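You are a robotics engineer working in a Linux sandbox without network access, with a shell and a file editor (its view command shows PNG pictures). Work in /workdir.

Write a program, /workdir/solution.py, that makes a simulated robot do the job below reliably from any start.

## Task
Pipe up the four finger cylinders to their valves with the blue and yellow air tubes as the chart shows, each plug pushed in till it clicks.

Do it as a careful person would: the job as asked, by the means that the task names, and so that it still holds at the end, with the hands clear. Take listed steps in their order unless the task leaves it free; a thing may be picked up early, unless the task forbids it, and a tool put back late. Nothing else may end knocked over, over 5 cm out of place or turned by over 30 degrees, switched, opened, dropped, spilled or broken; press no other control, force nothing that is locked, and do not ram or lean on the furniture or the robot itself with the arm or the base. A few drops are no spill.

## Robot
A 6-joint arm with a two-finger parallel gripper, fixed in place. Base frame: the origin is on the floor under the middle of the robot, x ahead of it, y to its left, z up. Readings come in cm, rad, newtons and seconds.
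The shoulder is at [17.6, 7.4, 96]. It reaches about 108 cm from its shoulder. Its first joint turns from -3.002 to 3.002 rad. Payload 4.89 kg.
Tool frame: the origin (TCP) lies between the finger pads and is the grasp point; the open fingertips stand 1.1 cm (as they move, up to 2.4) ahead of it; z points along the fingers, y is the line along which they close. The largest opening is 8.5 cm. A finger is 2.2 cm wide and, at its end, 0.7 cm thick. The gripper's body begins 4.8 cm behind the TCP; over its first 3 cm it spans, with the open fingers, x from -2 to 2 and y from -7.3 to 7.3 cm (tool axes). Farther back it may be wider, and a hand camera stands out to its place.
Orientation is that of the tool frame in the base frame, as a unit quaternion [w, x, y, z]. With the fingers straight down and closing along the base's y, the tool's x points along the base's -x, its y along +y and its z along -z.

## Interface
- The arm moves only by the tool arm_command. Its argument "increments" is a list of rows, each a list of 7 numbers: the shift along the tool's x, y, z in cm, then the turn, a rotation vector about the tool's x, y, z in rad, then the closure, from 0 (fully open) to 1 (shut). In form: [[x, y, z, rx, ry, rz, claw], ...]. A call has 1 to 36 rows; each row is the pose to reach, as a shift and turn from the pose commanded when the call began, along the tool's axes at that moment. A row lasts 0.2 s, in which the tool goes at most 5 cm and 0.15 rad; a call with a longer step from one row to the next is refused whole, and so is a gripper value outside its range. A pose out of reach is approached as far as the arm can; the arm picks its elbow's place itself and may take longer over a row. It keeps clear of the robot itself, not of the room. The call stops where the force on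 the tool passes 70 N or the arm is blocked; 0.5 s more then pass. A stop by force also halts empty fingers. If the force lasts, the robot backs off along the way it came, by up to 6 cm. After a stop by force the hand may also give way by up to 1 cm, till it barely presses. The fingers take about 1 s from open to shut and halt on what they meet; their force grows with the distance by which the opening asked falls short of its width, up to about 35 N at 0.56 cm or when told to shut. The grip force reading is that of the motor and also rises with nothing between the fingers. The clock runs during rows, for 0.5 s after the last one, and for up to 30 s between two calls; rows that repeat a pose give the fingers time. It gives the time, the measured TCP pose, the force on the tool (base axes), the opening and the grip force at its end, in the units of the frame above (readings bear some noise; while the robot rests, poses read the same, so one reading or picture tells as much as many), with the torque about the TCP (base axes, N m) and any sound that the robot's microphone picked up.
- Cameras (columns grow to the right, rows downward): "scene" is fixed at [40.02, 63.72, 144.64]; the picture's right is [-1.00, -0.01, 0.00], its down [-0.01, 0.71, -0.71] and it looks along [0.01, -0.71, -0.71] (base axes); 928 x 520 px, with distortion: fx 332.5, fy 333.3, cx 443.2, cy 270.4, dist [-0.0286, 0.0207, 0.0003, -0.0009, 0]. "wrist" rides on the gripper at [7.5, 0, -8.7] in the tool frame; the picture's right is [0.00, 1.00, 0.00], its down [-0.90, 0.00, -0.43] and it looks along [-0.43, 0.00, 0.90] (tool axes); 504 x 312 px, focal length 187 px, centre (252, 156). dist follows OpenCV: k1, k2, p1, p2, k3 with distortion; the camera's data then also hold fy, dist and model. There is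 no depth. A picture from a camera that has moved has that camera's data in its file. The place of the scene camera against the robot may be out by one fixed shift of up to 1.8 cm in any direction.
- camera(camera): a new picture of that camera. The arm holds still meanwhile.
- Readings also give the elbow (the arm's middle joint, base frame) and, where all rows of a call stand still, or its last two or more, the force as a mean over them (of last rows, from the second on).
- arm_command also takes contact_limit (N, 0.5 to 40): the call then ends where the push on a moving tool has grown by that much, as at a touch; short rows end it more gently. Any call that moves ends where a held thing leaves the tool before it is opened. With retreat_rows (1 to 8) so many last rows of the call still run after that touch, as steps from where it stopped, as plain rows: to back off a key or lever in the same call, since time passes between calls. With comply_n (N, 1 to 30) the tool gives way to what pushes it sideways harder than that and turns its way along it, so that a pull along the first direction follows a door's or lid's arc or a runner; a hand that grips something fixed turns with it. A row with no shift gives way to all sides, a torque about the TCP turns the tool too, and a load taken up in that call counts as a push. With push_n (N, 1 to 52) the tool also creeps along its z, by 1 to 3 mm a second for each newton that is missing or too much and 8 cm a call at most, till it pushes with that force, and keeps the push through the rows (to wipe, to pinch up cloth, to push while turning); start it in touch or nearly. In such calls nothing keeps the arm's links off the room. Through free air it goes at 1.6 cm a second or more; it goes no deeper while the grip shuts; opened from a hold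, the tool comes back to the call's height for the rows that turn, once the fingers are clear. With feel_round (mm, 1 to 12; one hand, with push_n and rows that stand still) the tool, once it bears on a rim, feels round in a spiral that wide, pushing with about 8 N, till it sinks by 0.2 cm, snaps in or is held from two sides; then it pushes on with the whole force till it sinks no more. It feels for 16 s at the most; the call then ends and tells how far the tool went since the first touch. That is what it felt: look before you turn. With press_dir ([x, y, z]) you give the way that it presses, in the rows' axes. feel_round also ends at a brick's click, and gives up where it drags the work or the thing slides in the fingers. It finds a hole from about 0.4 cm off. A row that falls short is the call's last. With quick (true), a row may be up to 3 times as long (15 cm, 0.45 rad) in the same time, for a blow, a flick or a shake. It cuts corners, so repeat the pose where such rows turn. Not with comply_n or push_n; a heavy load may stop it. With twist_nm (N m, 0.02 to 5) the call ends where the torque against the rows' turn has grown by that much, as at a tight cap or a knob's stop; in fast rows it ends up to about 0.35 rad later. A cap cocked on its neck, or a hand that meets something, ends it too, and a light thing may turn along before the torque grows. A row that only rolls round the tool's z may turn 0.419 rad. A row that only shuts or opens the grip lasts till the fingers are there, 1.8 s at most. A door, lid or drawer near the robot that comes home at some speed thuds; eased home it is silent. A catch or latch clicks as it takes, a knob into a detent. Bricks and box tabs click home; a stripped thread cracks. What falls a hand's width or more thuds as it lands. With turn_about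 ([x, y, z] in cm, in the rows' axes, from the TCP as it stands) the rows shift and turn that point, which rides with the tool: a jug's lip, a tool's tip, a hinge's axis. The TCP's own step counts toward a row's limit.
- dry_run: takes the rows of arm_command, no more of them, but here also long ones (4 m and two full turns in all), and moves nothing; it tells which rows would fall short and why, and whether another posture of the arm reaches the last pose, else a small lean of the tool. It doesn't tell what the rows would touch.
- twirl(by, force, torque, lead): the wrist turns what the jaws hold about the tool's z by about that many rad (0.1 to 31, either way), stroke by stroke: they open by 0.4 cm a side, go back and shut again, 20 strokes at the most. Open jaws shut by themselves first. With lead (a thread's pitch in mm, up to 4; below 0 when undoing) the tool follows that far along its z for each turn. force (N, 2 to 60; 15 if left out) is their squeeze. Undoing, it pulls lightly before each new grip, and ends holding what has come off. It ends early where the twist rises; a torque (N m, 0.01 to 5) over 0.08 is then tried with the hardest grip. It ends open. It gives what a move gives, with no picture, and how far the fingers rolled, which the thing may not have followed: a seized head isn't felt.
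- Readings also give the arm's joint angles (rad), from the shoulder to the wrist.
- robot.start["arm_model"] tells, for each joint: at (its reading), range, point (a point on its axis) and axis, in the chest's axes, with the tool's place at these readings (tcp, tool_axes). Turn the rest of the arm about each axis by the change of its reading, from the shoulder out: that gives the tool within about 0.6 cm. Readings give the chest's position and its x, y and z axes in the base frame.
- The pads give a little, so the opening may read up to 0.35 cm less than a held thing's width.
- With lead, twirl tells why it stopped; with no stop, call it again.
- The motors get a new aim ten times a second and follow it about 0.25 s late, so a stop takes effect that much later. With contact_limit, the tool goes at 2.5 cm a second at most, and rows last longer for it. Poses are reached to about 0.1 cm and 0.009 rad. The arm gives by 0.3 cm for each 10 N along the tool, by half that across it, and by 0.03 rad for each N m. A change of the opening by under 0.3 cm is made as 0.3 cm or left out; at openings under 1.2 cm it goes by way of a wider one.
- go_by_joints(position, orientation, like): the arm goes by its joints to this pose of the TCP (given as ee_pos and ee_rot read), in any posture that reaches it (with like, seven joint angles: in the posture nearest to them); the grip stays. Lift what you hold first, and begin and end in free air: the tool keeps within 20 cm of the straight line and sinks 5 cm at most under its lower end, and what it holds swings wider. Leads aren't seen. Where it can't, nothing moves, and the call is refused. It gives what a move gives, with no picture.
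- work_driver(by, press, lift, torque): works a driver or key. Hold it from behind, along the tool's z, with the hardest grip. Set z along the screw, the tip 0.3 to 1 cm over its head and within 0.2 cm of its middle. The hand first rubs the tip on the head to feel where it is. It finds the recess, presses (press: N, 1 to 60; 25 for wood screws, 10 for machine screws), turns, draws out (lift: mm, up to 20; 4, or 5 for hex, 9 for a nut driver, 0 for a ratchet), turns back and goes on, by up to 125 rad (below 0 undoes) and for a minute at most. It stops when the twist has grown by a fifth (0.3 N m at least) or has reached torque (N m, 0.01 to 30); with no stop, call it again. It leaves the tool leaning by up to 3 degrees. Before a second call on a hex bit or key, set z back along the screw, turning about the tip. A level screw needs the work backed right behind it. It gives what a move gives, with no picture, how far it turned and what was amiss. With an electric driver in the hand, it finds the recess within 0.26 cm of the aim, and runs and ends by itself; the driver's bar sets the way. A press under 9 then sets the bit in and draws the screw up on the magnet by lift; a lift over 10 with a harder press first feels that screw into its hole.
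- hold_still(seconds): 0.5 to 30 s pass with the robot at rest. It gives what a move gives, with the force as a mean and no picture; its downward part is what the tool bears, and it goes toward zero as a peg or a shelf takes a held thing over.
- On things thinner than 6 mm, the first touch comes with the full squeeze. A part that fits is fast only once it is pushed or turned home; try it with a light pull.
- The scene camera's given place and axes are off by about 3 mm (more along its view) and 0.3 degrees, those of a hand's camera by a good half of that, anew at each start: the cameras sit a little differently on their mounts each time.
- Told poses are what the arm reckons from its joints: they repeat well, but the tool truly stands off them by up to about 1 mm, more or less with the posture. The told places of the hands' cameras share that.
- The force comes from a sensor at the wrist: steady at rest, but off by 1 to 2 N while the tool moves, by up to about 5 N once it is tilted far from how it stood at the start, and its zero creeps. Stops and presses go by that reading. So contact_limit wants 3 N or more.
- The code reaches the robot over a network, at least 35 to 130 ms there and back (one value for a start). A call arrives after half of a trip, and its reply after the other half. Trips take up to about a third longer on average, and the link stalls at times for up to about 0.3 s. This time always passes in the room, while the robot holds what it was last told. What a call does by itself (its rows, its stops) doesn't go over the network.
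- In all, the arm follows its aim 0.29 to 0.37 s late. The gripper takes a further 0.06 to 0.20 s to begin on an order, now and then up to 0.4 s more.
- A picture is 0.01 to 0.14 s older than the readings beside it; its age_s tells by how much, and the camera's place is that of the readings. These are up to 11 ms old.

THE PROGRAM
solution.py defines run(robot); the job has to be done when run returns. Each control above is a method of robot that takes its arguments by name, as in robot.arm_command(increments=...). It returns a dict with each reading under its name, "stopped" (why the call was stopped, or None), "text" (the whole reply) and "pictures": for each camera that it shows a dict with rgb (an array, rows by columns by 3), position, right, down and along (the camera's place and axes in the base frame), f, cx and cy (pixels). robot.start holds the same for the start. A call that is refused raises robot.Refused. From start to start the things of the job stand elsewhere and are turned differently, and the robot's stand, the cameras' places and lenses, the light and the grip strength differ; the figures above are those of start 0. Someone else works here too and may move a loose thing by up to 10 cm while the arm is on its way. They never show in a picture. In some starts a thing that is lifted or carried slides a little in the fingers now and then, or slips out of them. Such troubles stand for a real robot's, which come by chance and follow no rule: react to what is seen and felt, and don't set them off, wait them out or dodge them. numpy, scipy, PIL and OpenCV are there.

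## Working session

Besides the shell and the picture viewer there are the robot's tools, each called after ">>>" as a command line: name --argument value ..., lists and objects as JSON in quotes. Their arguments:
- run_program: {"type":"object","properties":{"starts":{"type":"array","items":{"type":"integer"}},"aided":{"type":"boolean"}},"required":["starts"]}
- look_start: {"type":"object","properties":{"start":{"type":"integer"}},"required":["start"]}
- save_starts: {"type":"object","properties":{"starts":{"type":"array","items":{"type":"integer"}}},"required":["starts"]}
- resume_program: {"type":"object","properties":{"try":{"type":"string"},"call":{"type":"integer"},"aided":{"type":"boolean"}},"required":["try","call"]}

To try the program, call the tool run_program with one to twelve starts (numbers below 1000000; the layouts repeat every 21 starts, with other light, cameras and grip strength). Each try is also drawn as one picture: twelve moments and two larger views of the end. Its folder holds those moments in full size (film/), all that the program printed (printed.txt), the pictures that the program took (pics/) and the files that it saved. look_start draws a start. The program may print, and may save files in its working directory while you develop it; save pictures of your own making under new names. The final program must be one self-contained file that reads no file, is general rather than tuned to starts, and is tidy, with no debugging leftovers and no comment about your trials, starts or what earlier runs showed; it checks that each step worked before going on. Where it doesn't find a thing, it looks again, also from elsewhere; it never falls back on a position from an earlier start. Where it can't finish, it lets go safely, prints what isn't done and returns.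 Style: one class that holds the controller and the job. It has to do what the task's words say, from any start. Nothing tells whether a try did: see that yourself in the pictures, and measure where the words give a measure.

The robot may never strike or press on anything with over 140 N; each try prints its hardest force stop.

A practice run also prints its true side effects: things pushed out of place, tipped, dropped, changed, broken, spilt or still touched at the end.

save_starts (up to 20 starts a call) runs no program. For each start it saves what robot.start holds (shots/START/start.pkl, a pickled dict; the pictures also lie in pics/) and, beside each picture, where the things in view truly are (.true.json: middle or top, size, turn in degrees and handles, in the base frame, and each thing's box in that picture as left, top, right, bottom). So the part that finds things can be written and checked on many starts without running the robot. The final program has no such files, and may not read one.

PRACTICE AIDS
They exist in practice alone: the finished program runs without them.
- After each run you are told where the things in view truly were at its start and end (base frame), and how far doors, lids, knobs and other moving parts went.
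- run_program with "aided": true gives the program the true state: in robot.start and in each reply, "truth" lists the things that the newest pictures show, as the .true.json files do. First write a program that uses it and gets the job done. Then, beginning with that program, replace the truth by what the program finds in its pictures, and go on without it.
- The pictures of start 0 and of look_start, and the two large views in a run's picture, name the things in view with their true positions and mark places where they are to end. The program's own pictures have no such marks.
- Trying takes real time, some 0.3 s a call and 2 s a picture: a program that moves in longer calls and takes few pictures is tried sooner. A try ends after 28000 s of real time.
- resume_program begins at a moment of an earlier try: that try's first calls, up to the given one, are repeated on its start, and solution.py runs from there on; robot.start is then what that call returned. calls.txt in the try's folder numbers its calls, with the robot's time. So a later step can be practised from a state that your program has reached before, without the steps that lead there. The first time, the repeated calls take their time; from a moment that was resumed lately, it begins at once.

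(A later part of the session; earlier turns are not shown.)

View /workdir/tmp/z0.png

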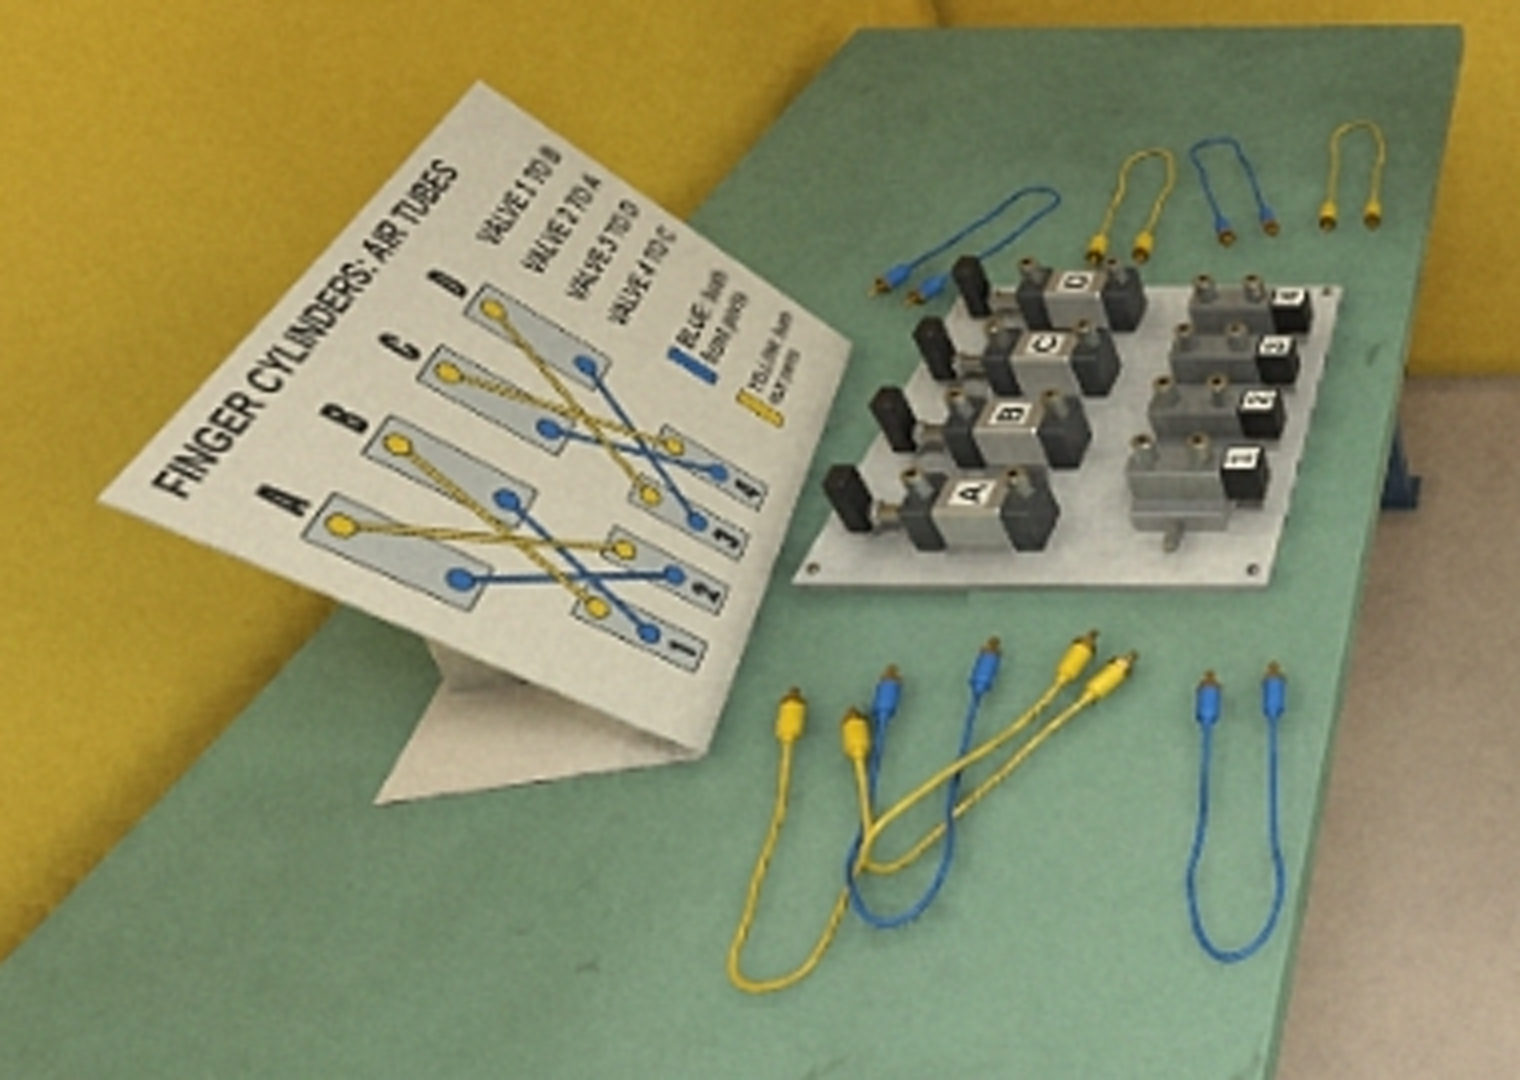

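View /workdir/tmp/m0.png

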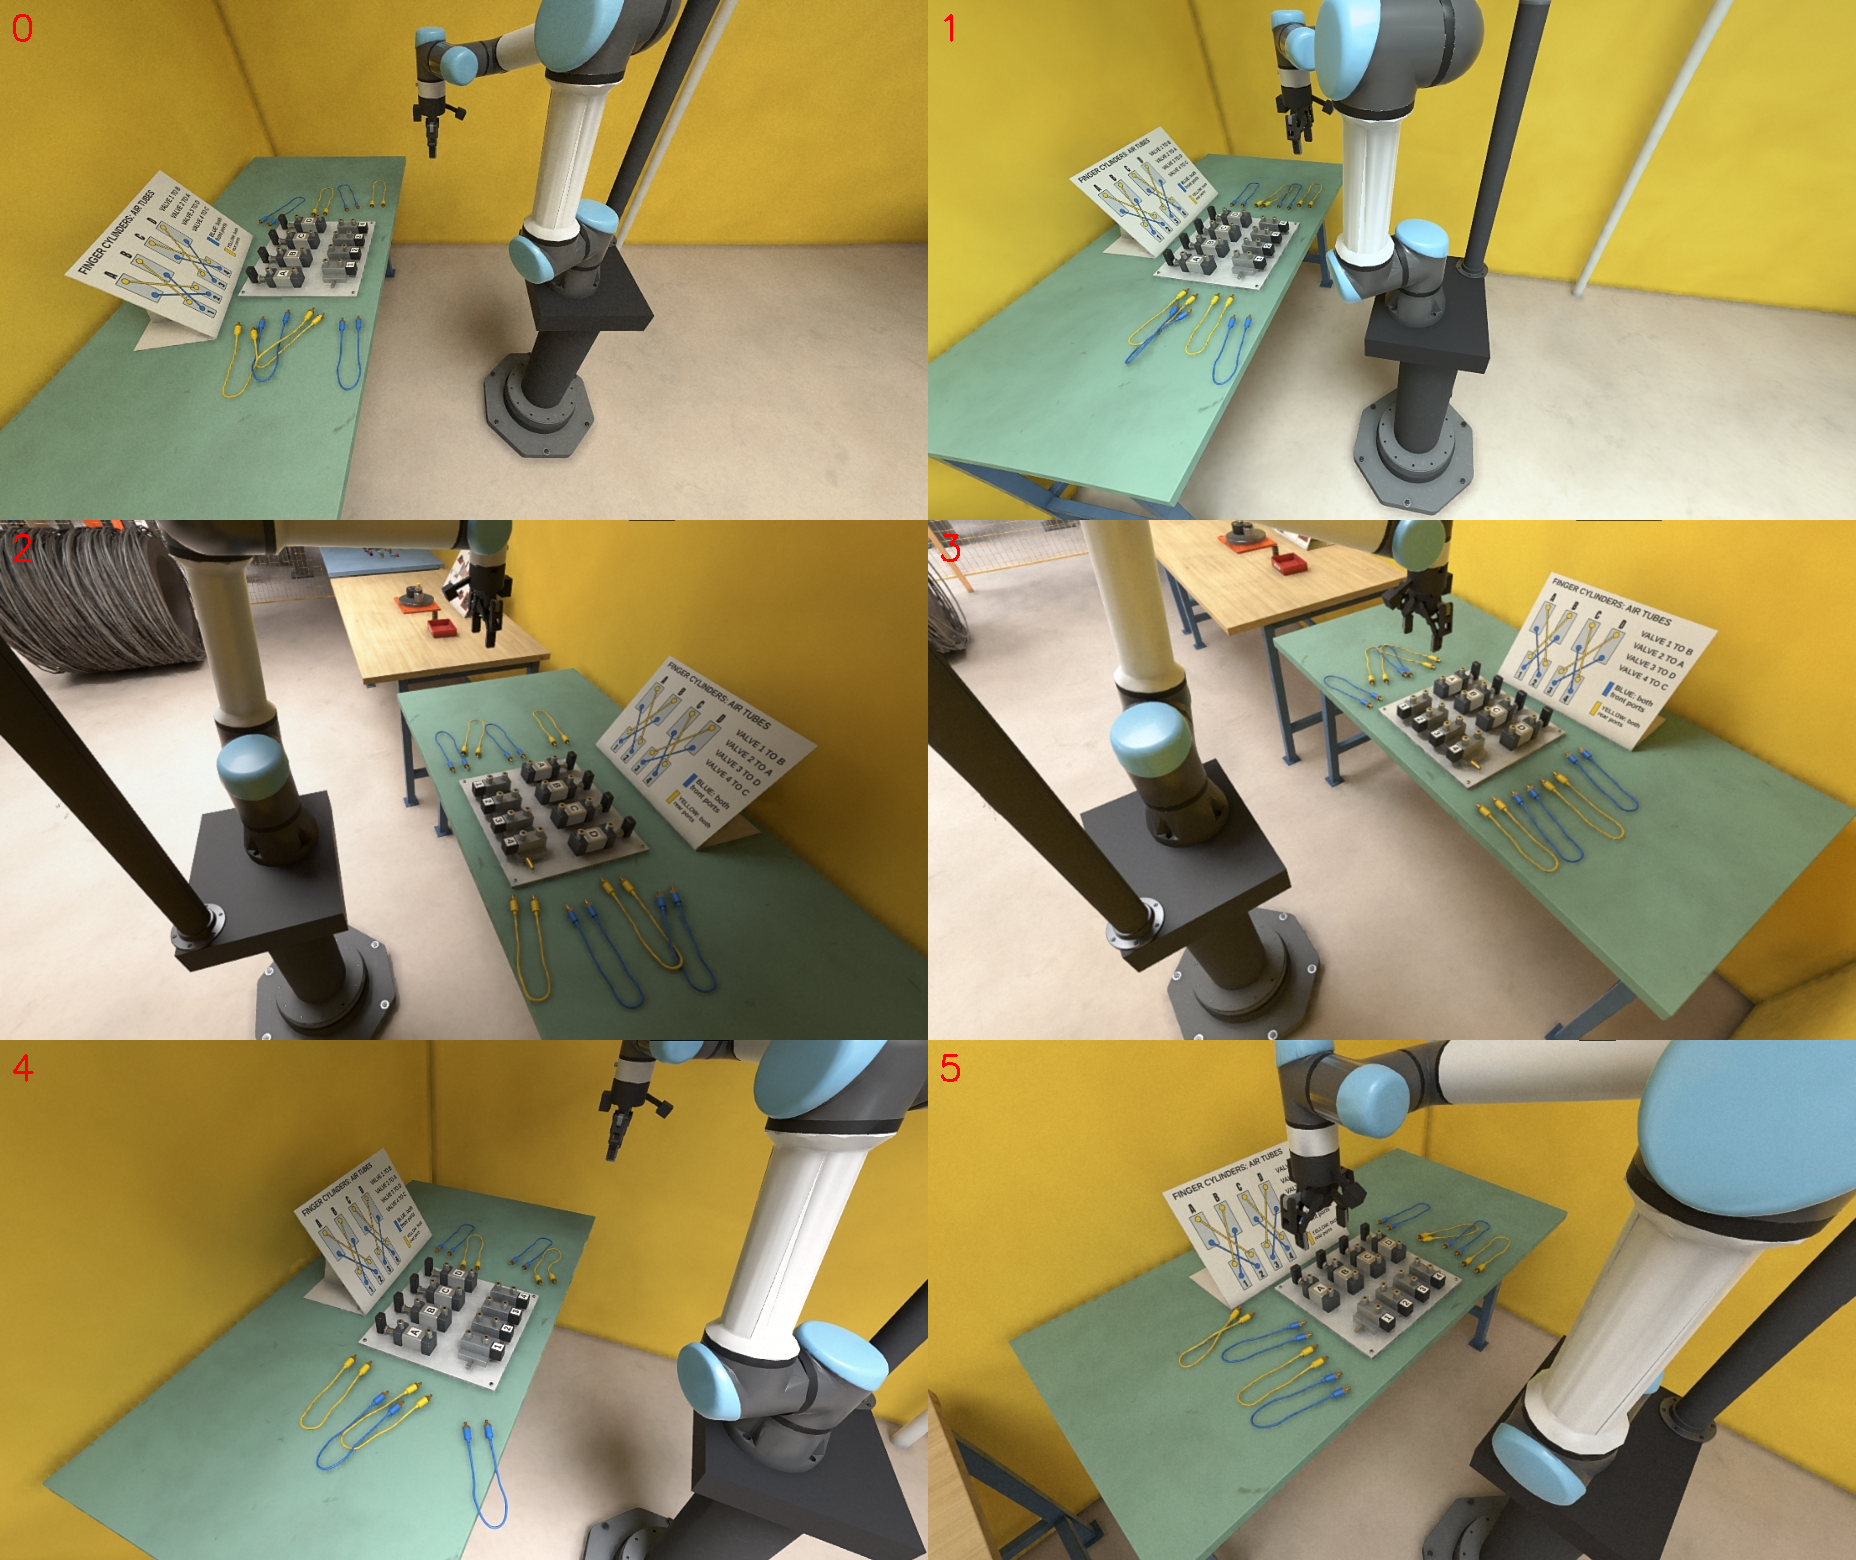

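View /workdir/tmp/m1.png

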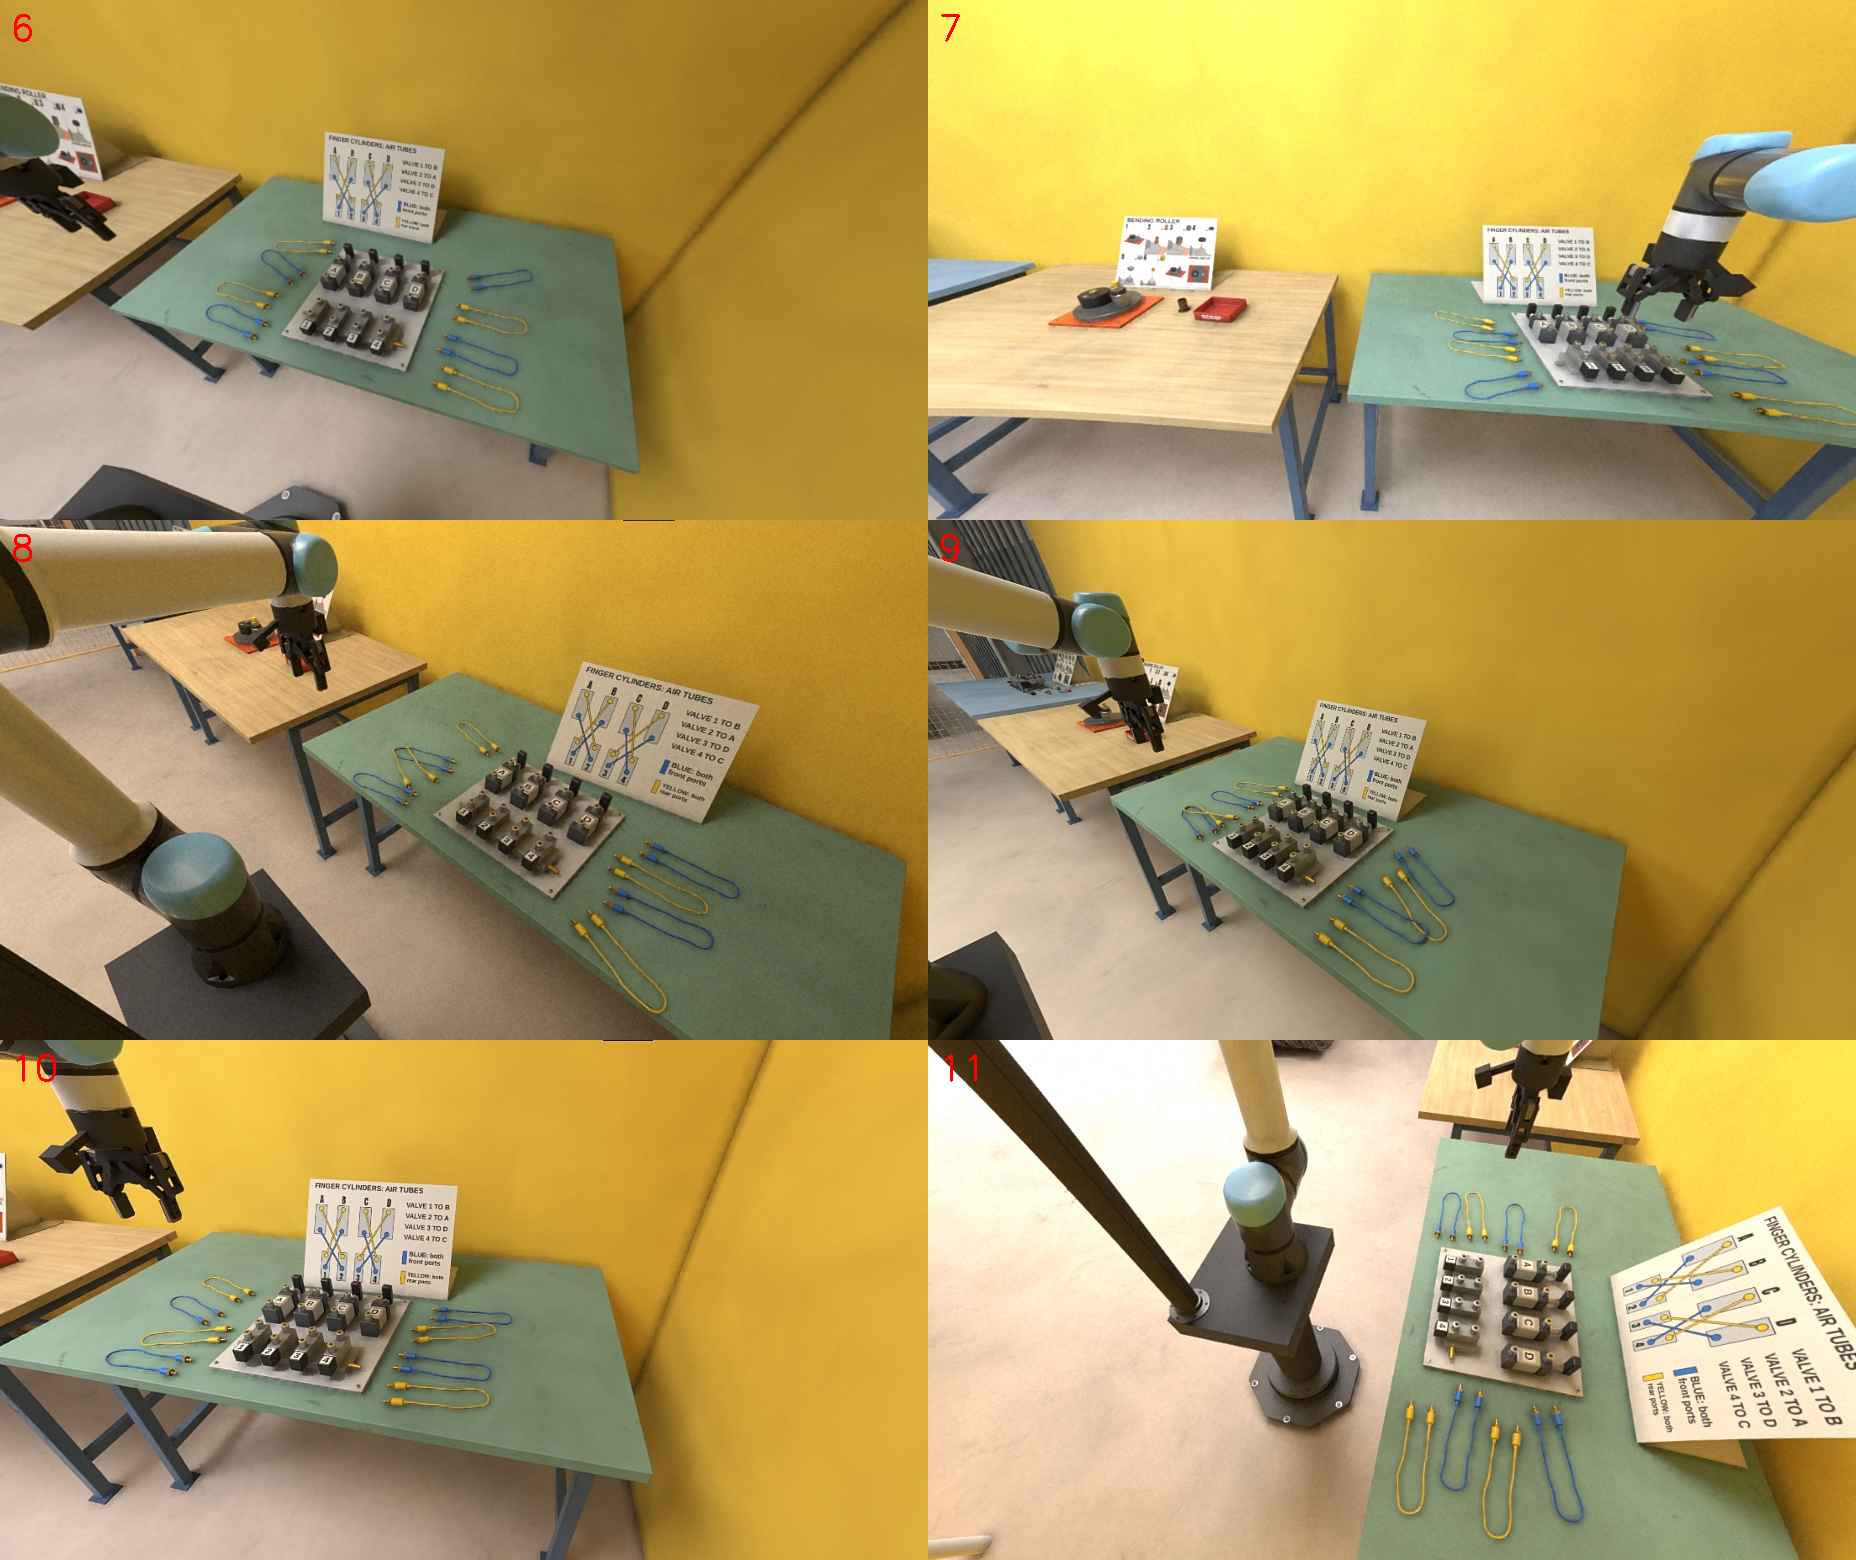

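View /workdir/tmp/m2.png

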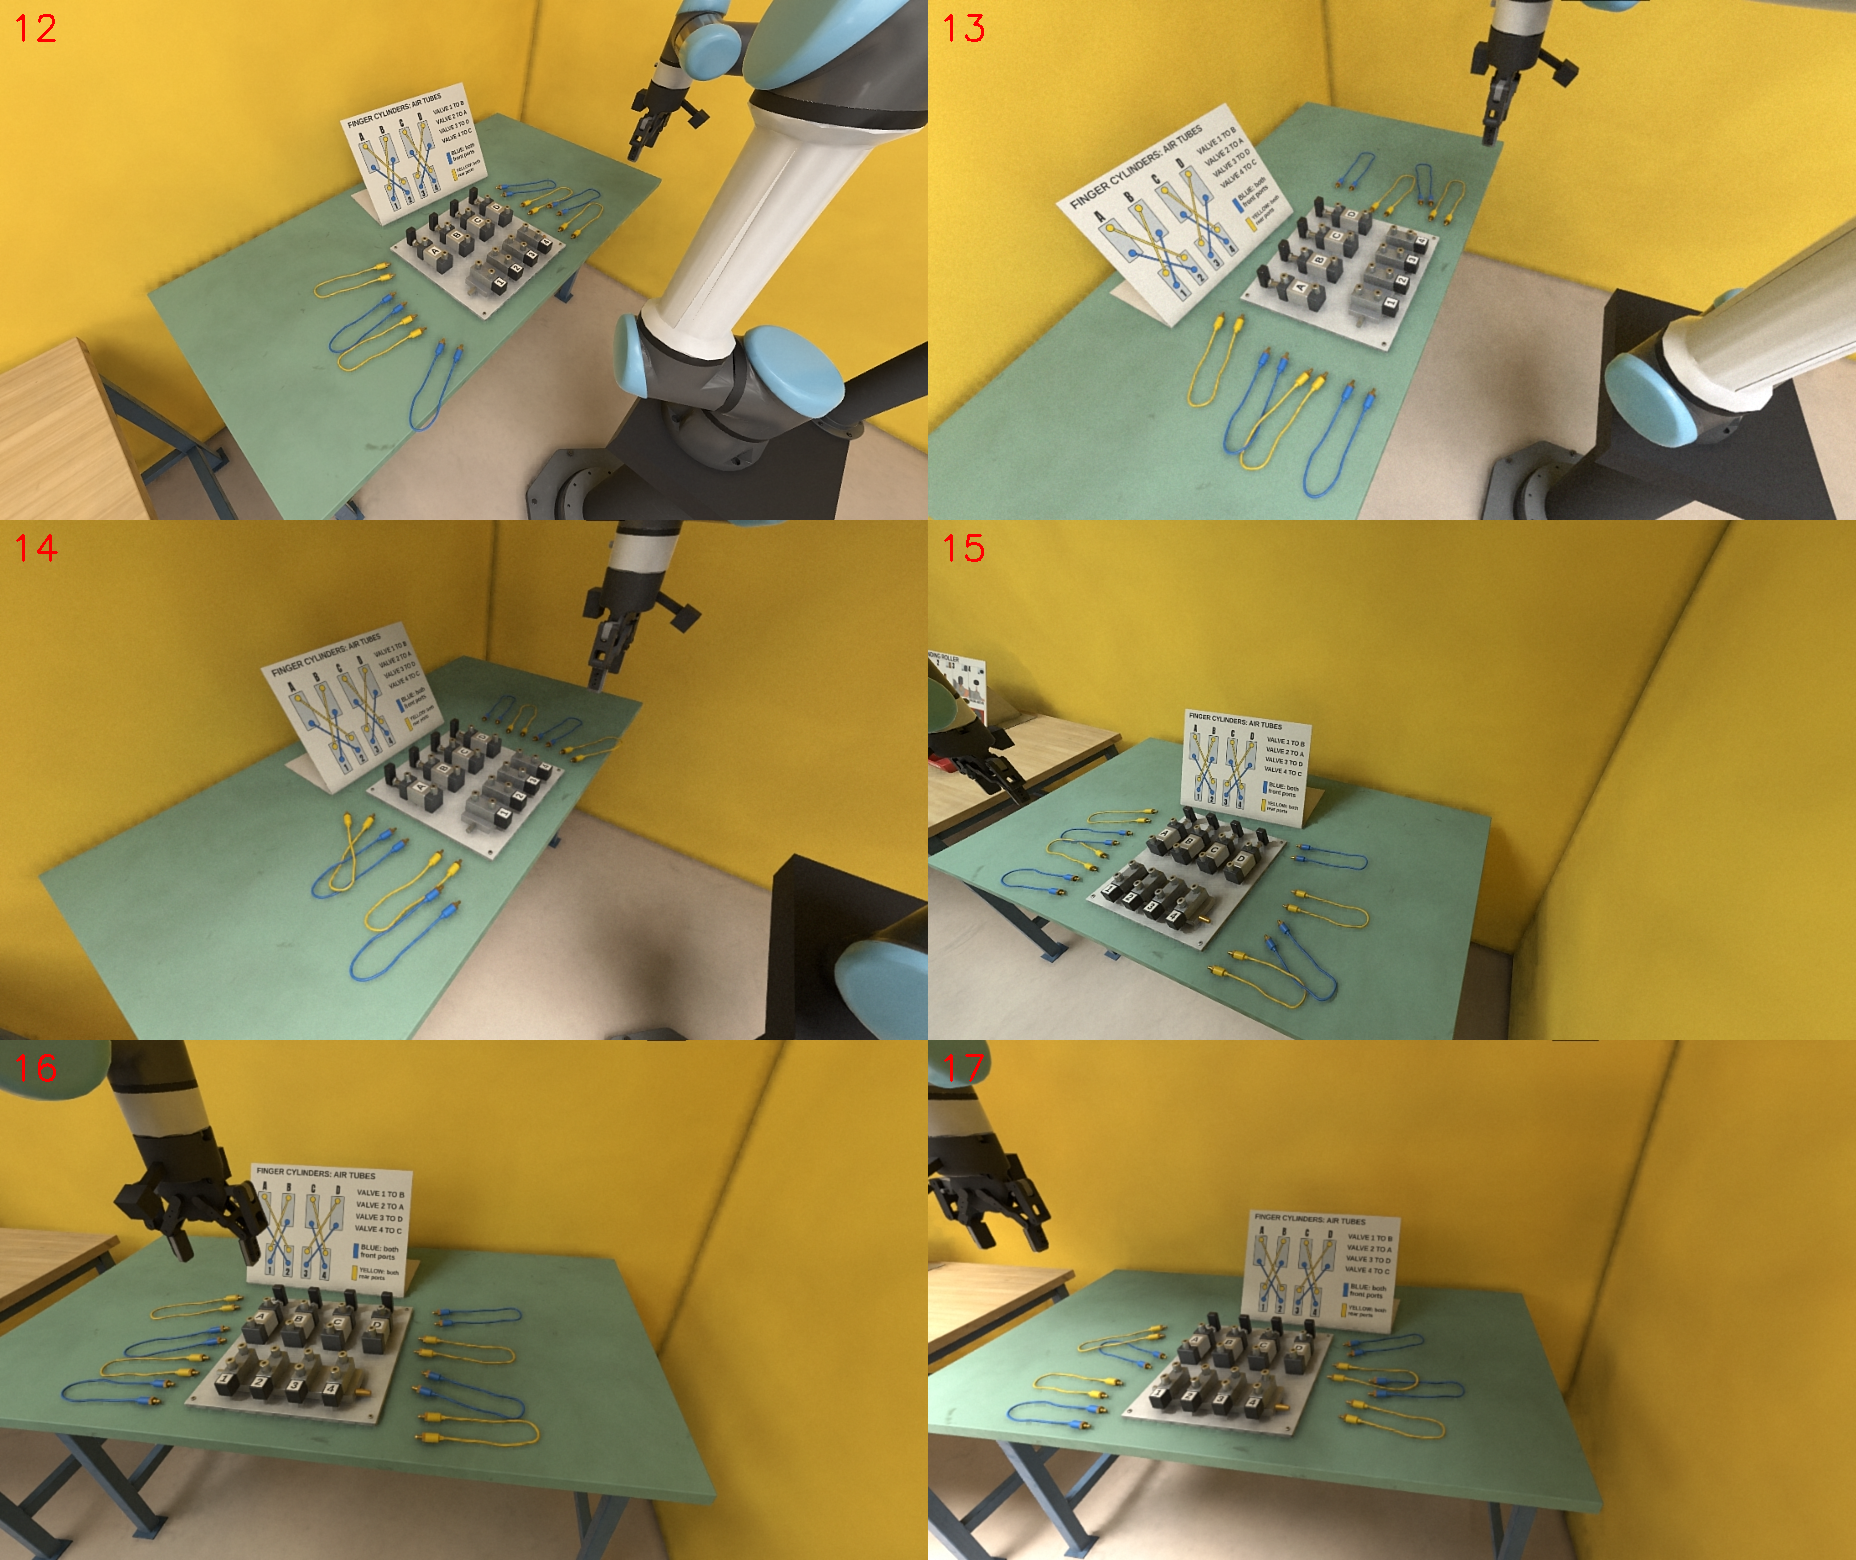

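View /workdir/tmp/m3.png

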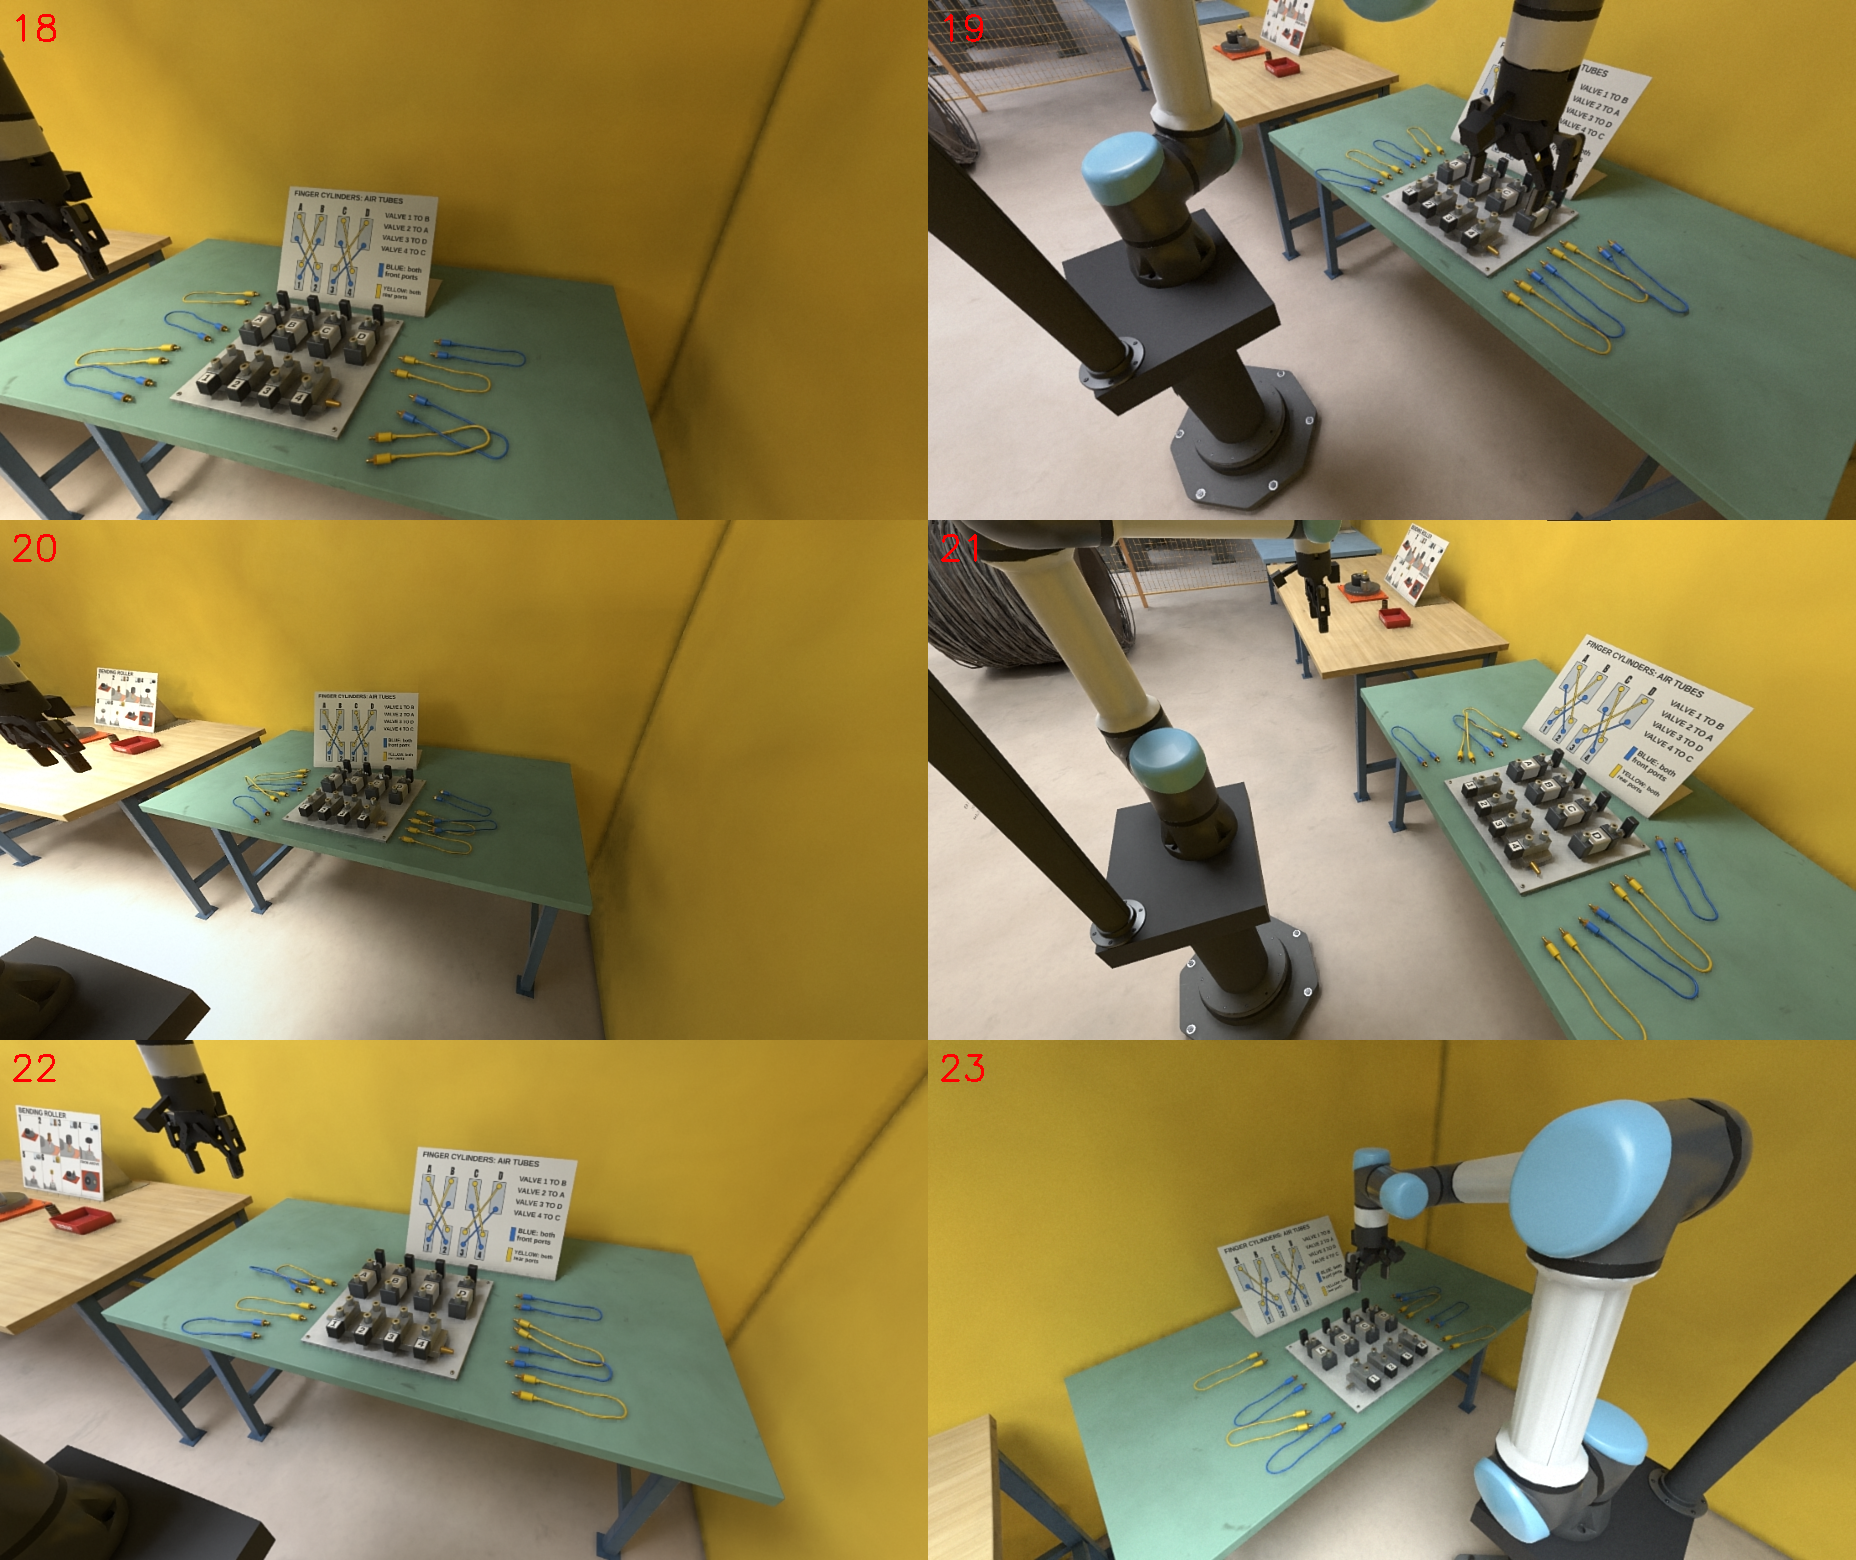

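```bash
cd /workdir; python3 - <<'E'
import json,collections
names=collections.Counter()
for s in range(24):
    for c in ('scene','wrist'):
        t=json.load(open(f'shots/{s}/pics/000_{c}.true.json'))['things']
        for x in t:
            names[x['name']]+=1
            if 'tube' not in x['name']: print(s,c,{k:v for k,v in x.items() if k!='box'})
print(names)
E
```

```text
Counter({'blue tube plug': 384, 'blue air tube': 192, 'yellow air tube': 96, 'yellow tube plug': 96})
```

```bash
cd /workdir; python3 - <<'E'
import json,collections,numpy as np
for s in range(24):
    t=json.load(open(f'shots/{s}/pics/000_scene.true.json'))['things']
    o=[]
    for x in t:
        if 'plug' in x['name']:
            c=x['centre']; o.append(f"{x['name'][0]}({c[0]:.0f},{c[1]:.0f},{c[2]:.1f}|{x.get('yaw',0):.0f}|r{np.hypot(c[0]-6,c[1]):.0f})")
    print(s,' '.join(o))
E
```

```text
0 b(63,11,74.7|10|r58) b(67,12,74.7|10|r62) b(83,9,74.7|-3|r77) b(88,12,74.7|17|r83) b(74,-42,74.7|23|r80) b(77,-41,74.7|23|r82) b(103,-32,74.7|-25|r102) b(106,-33,74.7|-25|r106) y(74,10,74.7|148|r69) y(77,8,74.7|165|r71)
1 b(48,9,74.7|11|r43) b(52,9,74.7|11|r47) b(66,10,74.7|154|r60) b(69,8,74.7|-174|r64) b(58,-48,74.7|7|r70) b(62,-48,74.7|5|r73) b(76,-46,74.7|4|r84) b(80,-46,74.7|4|r87) y(56,2,74.7|3|r50) y(61,3,74.7|3|r55)
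2 b(50,18,74.7|0|r48) b(54,18,74.7|0|r51) b(67,18,74.7|3|r64) b(71,18,74.7|3|r68) b(59,-31,74.7|-1|r61) b(63,-32,74.7|-1|r65) b(78,-34,74.7|-118|r79) b(81,-34,74.7|-18|r83) y(56,24,74.7|-27|r55) y(59,22,74.7|-27|r58)
3 b(59,16,74.7|14|r55) b(63,17,74.7|14|r60) b(76,23,74.7|-17|r74) b(78,22,74.7|-34|r75) b(67,-30,74.7|-14|r68) b(71,-31,74.7|-15|r72) b(88,-29,74.7|-12|r87) b(92,-30,74.7|-12|r91) y(66,25,74.7|-23|r65) y(70,23,74.7|-30|r68)
4 b(53,17,74.7|19|r50) b(57,19,74.7|36|r54) b(72,20,74.7|-24|r68) b(76,19,74.7|-15|r72) b(62,-39,74.7|-13|r69) b(66,-40,74.7|-12|r73) b(85,-37,74.7|-3|r87) b(89,-37,74.7|-3|r91) y(67,16,74.7|-21|r63) y(71,14,74.7|-26|r66)
5 b(44,18,74.7|-20|r42) b(48,16,74.7|-19|r45) b(61,13,74.7|-24|r56) b(65,12,74.7|-24|r60) b(53,-37,74.7|4|r60) b(57,-38,74.7|-88|r63) b(75,-34,74.7|-7|r77) b(79,-34,74.7|-7|r81) y(53,15,74.7|-9|r49) y(57,15,74.7|-9|r53)
6 b(48,10,74.7|-7|r43) b(52,9,74.7|-7|r47) b(66,11,74.7|-24|r61) b(70,10,74.7|-23|r65) b(58,-40,74.7|-5|r65) b(62,-40,74.7|-5|r69) b(80,-43,74.7|28|r86) b(84,-41,74.7|28|r88) y(57,13,74.7|-2|r52) y(61,13,74.7|-2|r56)
7 b(65,13,74.7|17|r60) b(69,14,74.7|17|r64) b(82,12,74.7|-2|r77) b(86,12,74.7|-2|r81) b(73,-32,74.7|-3|r75) b(78,-33,74.7|-3|r79) b(93,-34,74.7|-12|r94) b(97,-34,74.7|-12|r98) y(74,15,74.7|-12|r70) y(78,14,74.7|-12|r74)
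8 b(53,12,74.7|12|r48) b(57,12,74.7|12|r52) b(71,12,74.7|19|r66) b(75,15,74.7|10|r70) b(62,-42,74.7|13|r70) b(66,-42,74.7|13|r73) b(80,-42,74.7|6|r85) b(84,-42,74.7|6|r89) y(59,16,74.7|-26|r55) y(65,12,74.7|-52|r61)
9 b(55,19,74.7|-12|r52) b(59,18,74.7|-12|r56) b(72,21,74.7|14|r70) b(76,20,74.7|12|r72) b(62,-28,74.7|2|r63) b(66,-28,74.7|-1|r66) b(81,-29,74.7|-27|r80) b(84,-31,74.7|-27|r84) y(62,19,74.8|-101|r59) y(66,19,74.7|-155|r63)
10 b(52,20,74.7|-1|r50) b(56,19,74.7|-1|r54) b(69,26,74.7|-21|r68) b(73,24,74.7|-21|r71) b(63,-28,74.7|2|r64) b(68,-28,74.7|2|r68) b(83,-32,74.7|7|r83) b(87,-31,74.7|7|r86) y(63,17,74.7|15|r60) y(68,18,74.7|15|r64)
11 b(44,23,74.7|-3|r44) b(48,23,74.7|-3|r47) b(62,22,74.7|-4|r60) b(66,22,74.7|-4|r64) b(53,-22,74.7|-6|r52) b(58,-22,74.7|-6|r56) b(69,-23,74.7|12|r67) b(73,-22,74.7|12|r71) y(52,24,74.7|6|r52) y(56,24,74.7|6|r56)
12 b(49,18,74.7|23|r46) b(53,19,74.7|23|r50) b(67,18,74.7|-1|r64) b(71,18,74.7|-1|r68) b(59,-39,74.7|-14|r65) b(63,-40,74.7|-14|r69) b(76,-34,74.7|-28|r78) b(80,-37,74.7|-32|r82) y(59,20,74.7|-13|r56) y(63,19,74.7|-13|r60)
13 b(54,17,74.7|-1|r51) b(59,17,74.7|-1|r55) b(72,17,74.7|9|r69) b(76,17,74.7|10|r72) b(61,-40,74.7|19|r68) b(64,-39,74.7|22|r70) b(83,-38,74.7|2|r86) b(88,-38,74.7|2|r90) y(64,18,74.7|-8|r61) y(67,18,74.7|-105|r64)
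14 b(60,20,74.7|-10|r58) b(64,20,74.7|-10|r61) b(76,15,74.7|-5|r72) b(81,14,74.7|-135|r76) b(68,-37,74.7|-9|r72) b(72,-38,74.7|-9|r76) b(86,-39,74.7|11|r89) b(90,-38,74.7|11|r92) y(65,13,74.7|3|r60) y(69,13,74.7|2|r64)
15 b(44,26,74.7|10|r46) b(48,27,74.7|10|r50) b(61,28,74.7|-71|r62) b(65,28,74.7|19|r65) b(52,-30,74.7|-17|r55) b(56,-30,74.7|8|r59) b(75,-23,74.7|10|r72) b(79,-23,74.7|10|r76) y(52,25,74.7|8|r53) y(56,27,74.7|-10|r57)
16 b(50,9,74.7|3|r45) b(54,9,74.7|3|r49) b(67,6,74.7|23|r61) b(71,8,74.7|22|r65) b(59,-39,74.7|-14|r65) b(63,-40,74.7|-14|r69) b(79,-40,74.7|14|r83) b(83,-39,74.7|14|r86) y(58,7,74.7|6|r52) y(62,7,74.7|8|r56)
17 b(52,13,74.7|-1|r48) b(56,13,74.7|-1|r52) b(70,13,74.7|-16|r66) b(74,12,74.7|-17|r69) b(68,-42,74.7|7|r75) b(73,-41,74.7|8|r78) b(82,-34,74.7|24|r83) b(86,-33,74.7|24|r86) y(60,16,74.7|-4|r56) y(64,16,74.7|-4|r60)
18 b(58,21,74.7|-4|r56) b(62,21,74.7|-4|r60) b(77,20,74.7|-14|r74) b(81,19,74.7|-14|r77) b(67,-32,74.7|-104|r69) b(72,-33,74.7|-12|r73) b(84,-34,74.7|4|r85) b(89,-34,74.7|4|r89) y(68,24,74.7|16|r66) y(72,25,74.7|16|r71)
19 b(55,2,74.7|26|r49) b(59,4,74.7|26|r53) b(72,5,74.7|2|r66) b(76,5,74.7|2|r70) b(63,-43,74.7|-6|r71) b(67,-43,74.7|-6|r75) b(81,-48,74.7|22|r89) b(85,-49,74.7|20|r93) y(63,4,74.7|6|r57) y(67,5,74.7|6|r61)
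20 b(58,10,74.7|-23|r53) b(62,10,74.7|-30|r56) b(76,10,74.7|17|r70) b(80,11,74.7|21|r75) b(68,-44,74.7|-44|r76) b(72,-43,74.7|-69|r79) b(84,-40,74.7|-16|r88) b(88,-41,74.7|-16|r92) y(69,13,74.7|-20|r64) y(72,12,74.7|-5|r67)
21 b(63,11,74.7|10|r58) b(67,12,74.7|10|r62) b(83,9,74.7|-3|r77) b(88,12,74.7|17|r83) b(74,-42,74.7|23|r80) b(77,-41,74.7|23|r82) b(103,-32,74.7|-25|r102) b(106,-33,74.7|-25|r106) y(74,10,74.7|148|r69) y(77,8,74.7|165|r71)
22 b(48,9,74.7|11|r43) b(52,9,74.7|11|r47) b(66,10,74.7|154|r60) b(69,8,74.7|-174|r64) b(58,-48,74.7|7|r70) b(62,-48,74.7|5|r73) b(76,-46,74.7|4|r84) b(80,-46,74.7|4|r87) y(56,2,74.7|3|r50) y(61,3,74.7|3|r55)
23 b(50,18,74.7|0|r48) b(54,18,74.7|0|r51) b(67,18,74.7|3|r64) b(71,18,74.7|3|r68) b(59,-31,74.7|-1|r61) b(63,-31,74.7|-1|r65) b(78,-34,74.7|-118|r79) b(81,-34,74.7|-18|r83) y(56,24,74.7|-27|r55) y(59,22,74.7|-27|r58)
```

```bash
cd /workdir; mkdir -p dev; cat > dev/base.py <<'E'
import numpy as np, cv2, pickle, time
from scipy.spatial.transform import Rotation as Rot

def unit(v):
    v=np.asarray(v,float); return v/np.linalg.norm(v)
def frame(z,y):
    z=unit(z); y=np.asarray(y,float); y=unit(y-z*(y@z)); return np.column_stack([np.cross(y,z),y,z])
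def quat2R(q): return Rot.from_quat([q[1],q[2],q[3],q[0]]).as_matrix()

class Base:
    def __init__(s,robot):
        s.r=robot; s.last=robot.start
        s.p=np.array(s.last['ee_pos'],float); s.R=quat2R(s.last['ee_rot']); s.claw=0.0
        s.n=0
    def take(s,rep):
        s.last=rep
        s.mp=np.array(rep['ee_pos'],float); s.mR=quat2R(rep['ee_rot'])
        return rep
    def rows(s,way,step=4.0,turn=0.13):
        rows=[]; p0,R0=s.p,s.R
        for p,R,c in way:
            rv=Rot.from_matrix(R0.T@R).as_rotvec()
            n=max(1,int(np.ceil(max(np.linalg.norm(p-p0)/step,np.linalg.norm(rv)/turn))))
            for i in range(1,n+1):
                rows.append((p0+(p-p0)*i/n,R0@Rot.from_rotvec(rv*i/n).as_matrix(),c))
            p0,R0=p,R
        return rows
    def send(s,rows,**kw):
        for k in range(0,len(rows),36):
            part=rows[k:k+36]
            inc=[[*map(float,s.R.T@(p-s.p)),*map(float,Rot.from_matrix(s.R.T@R).as_rotvec()),float(c)] for p,R,c in part]
            t=time.time()
            rep=s.take(s.r.arm_command(increments=inc,**kw))
            s.p,s.R,s.claw=part[-1]
            print('cmd',len(part),'t=%.1f'%(time.time()-t),'aim',np.round(s.p,2),rep['text'].replace('\n',' | ')[:420],list(rep.get('pictures',{})))
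            if rep['stopped'] or kw:
                s.p,s.R=s.mp,s.mR
                if rep['stopped']: break
        return rep
    def go(s,p,R=None,claw=None,step=4.0,turn=0.13,**kw):
        return s.send(s.rows([(np.array(p,float),s.R if R is None else R,s.claw if claw is None else claw)],step,turn),**kw)
    def pic(s,cam='wrist',name=None):
        t=time.time()
        rep=s.r.camera(camera=cam)
        d=dict(rep['pictures'][cam]); d['ee_pos']=s.last['ee_pos']; d['ee_rot']=s.last['ee_rot']; d['truth']=rep.get('truth')
        s.n+=1
        name=name or f'{s.n:02d}'
        pickle.dump(d,open(f'v_{name}_{cam}.pkl','wb'))
        print('pic',name,'t=%.1f'%(time.time()-t))
        return d
E
cat dev/base.py > solution.py; cat >> solution.py <<'E'

def run(robot):
    b=Base(robot)
    print([m for m in dir(robot) if not m.startswith('_')])
    def look(p,tilt,yaw=0,name=None):
        R=Rot.from_euler('z',yaw,degrees=True).as_matrix()@Rot.from_euler('y',tilt,degrees=True).as_matrix()@frame([0,0,-1],[0,1,0])
        b.go(p,R); b.pic(name=name)
    look([60,-2,105],0)
    look([60,-2,100],25)
    look([60,-2,88],25)
    look([52,-2,84],0)
    look([50,6,82],0)
    look([50,6,82],45)
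    look([46,24,84],0)
    look([46,24,77],0)
    b.go([46,24,77],claw=0.7); b.pic()
    b.go([46,24,77],claw=1); b.pic()
    b.pic('scene')
    b.go([46,24,100],claw=0)
    look([55,28,100],20)
    look([60,-28,100],20)
    look([70,0,100],-30)
E
```

```text
(no output)
```

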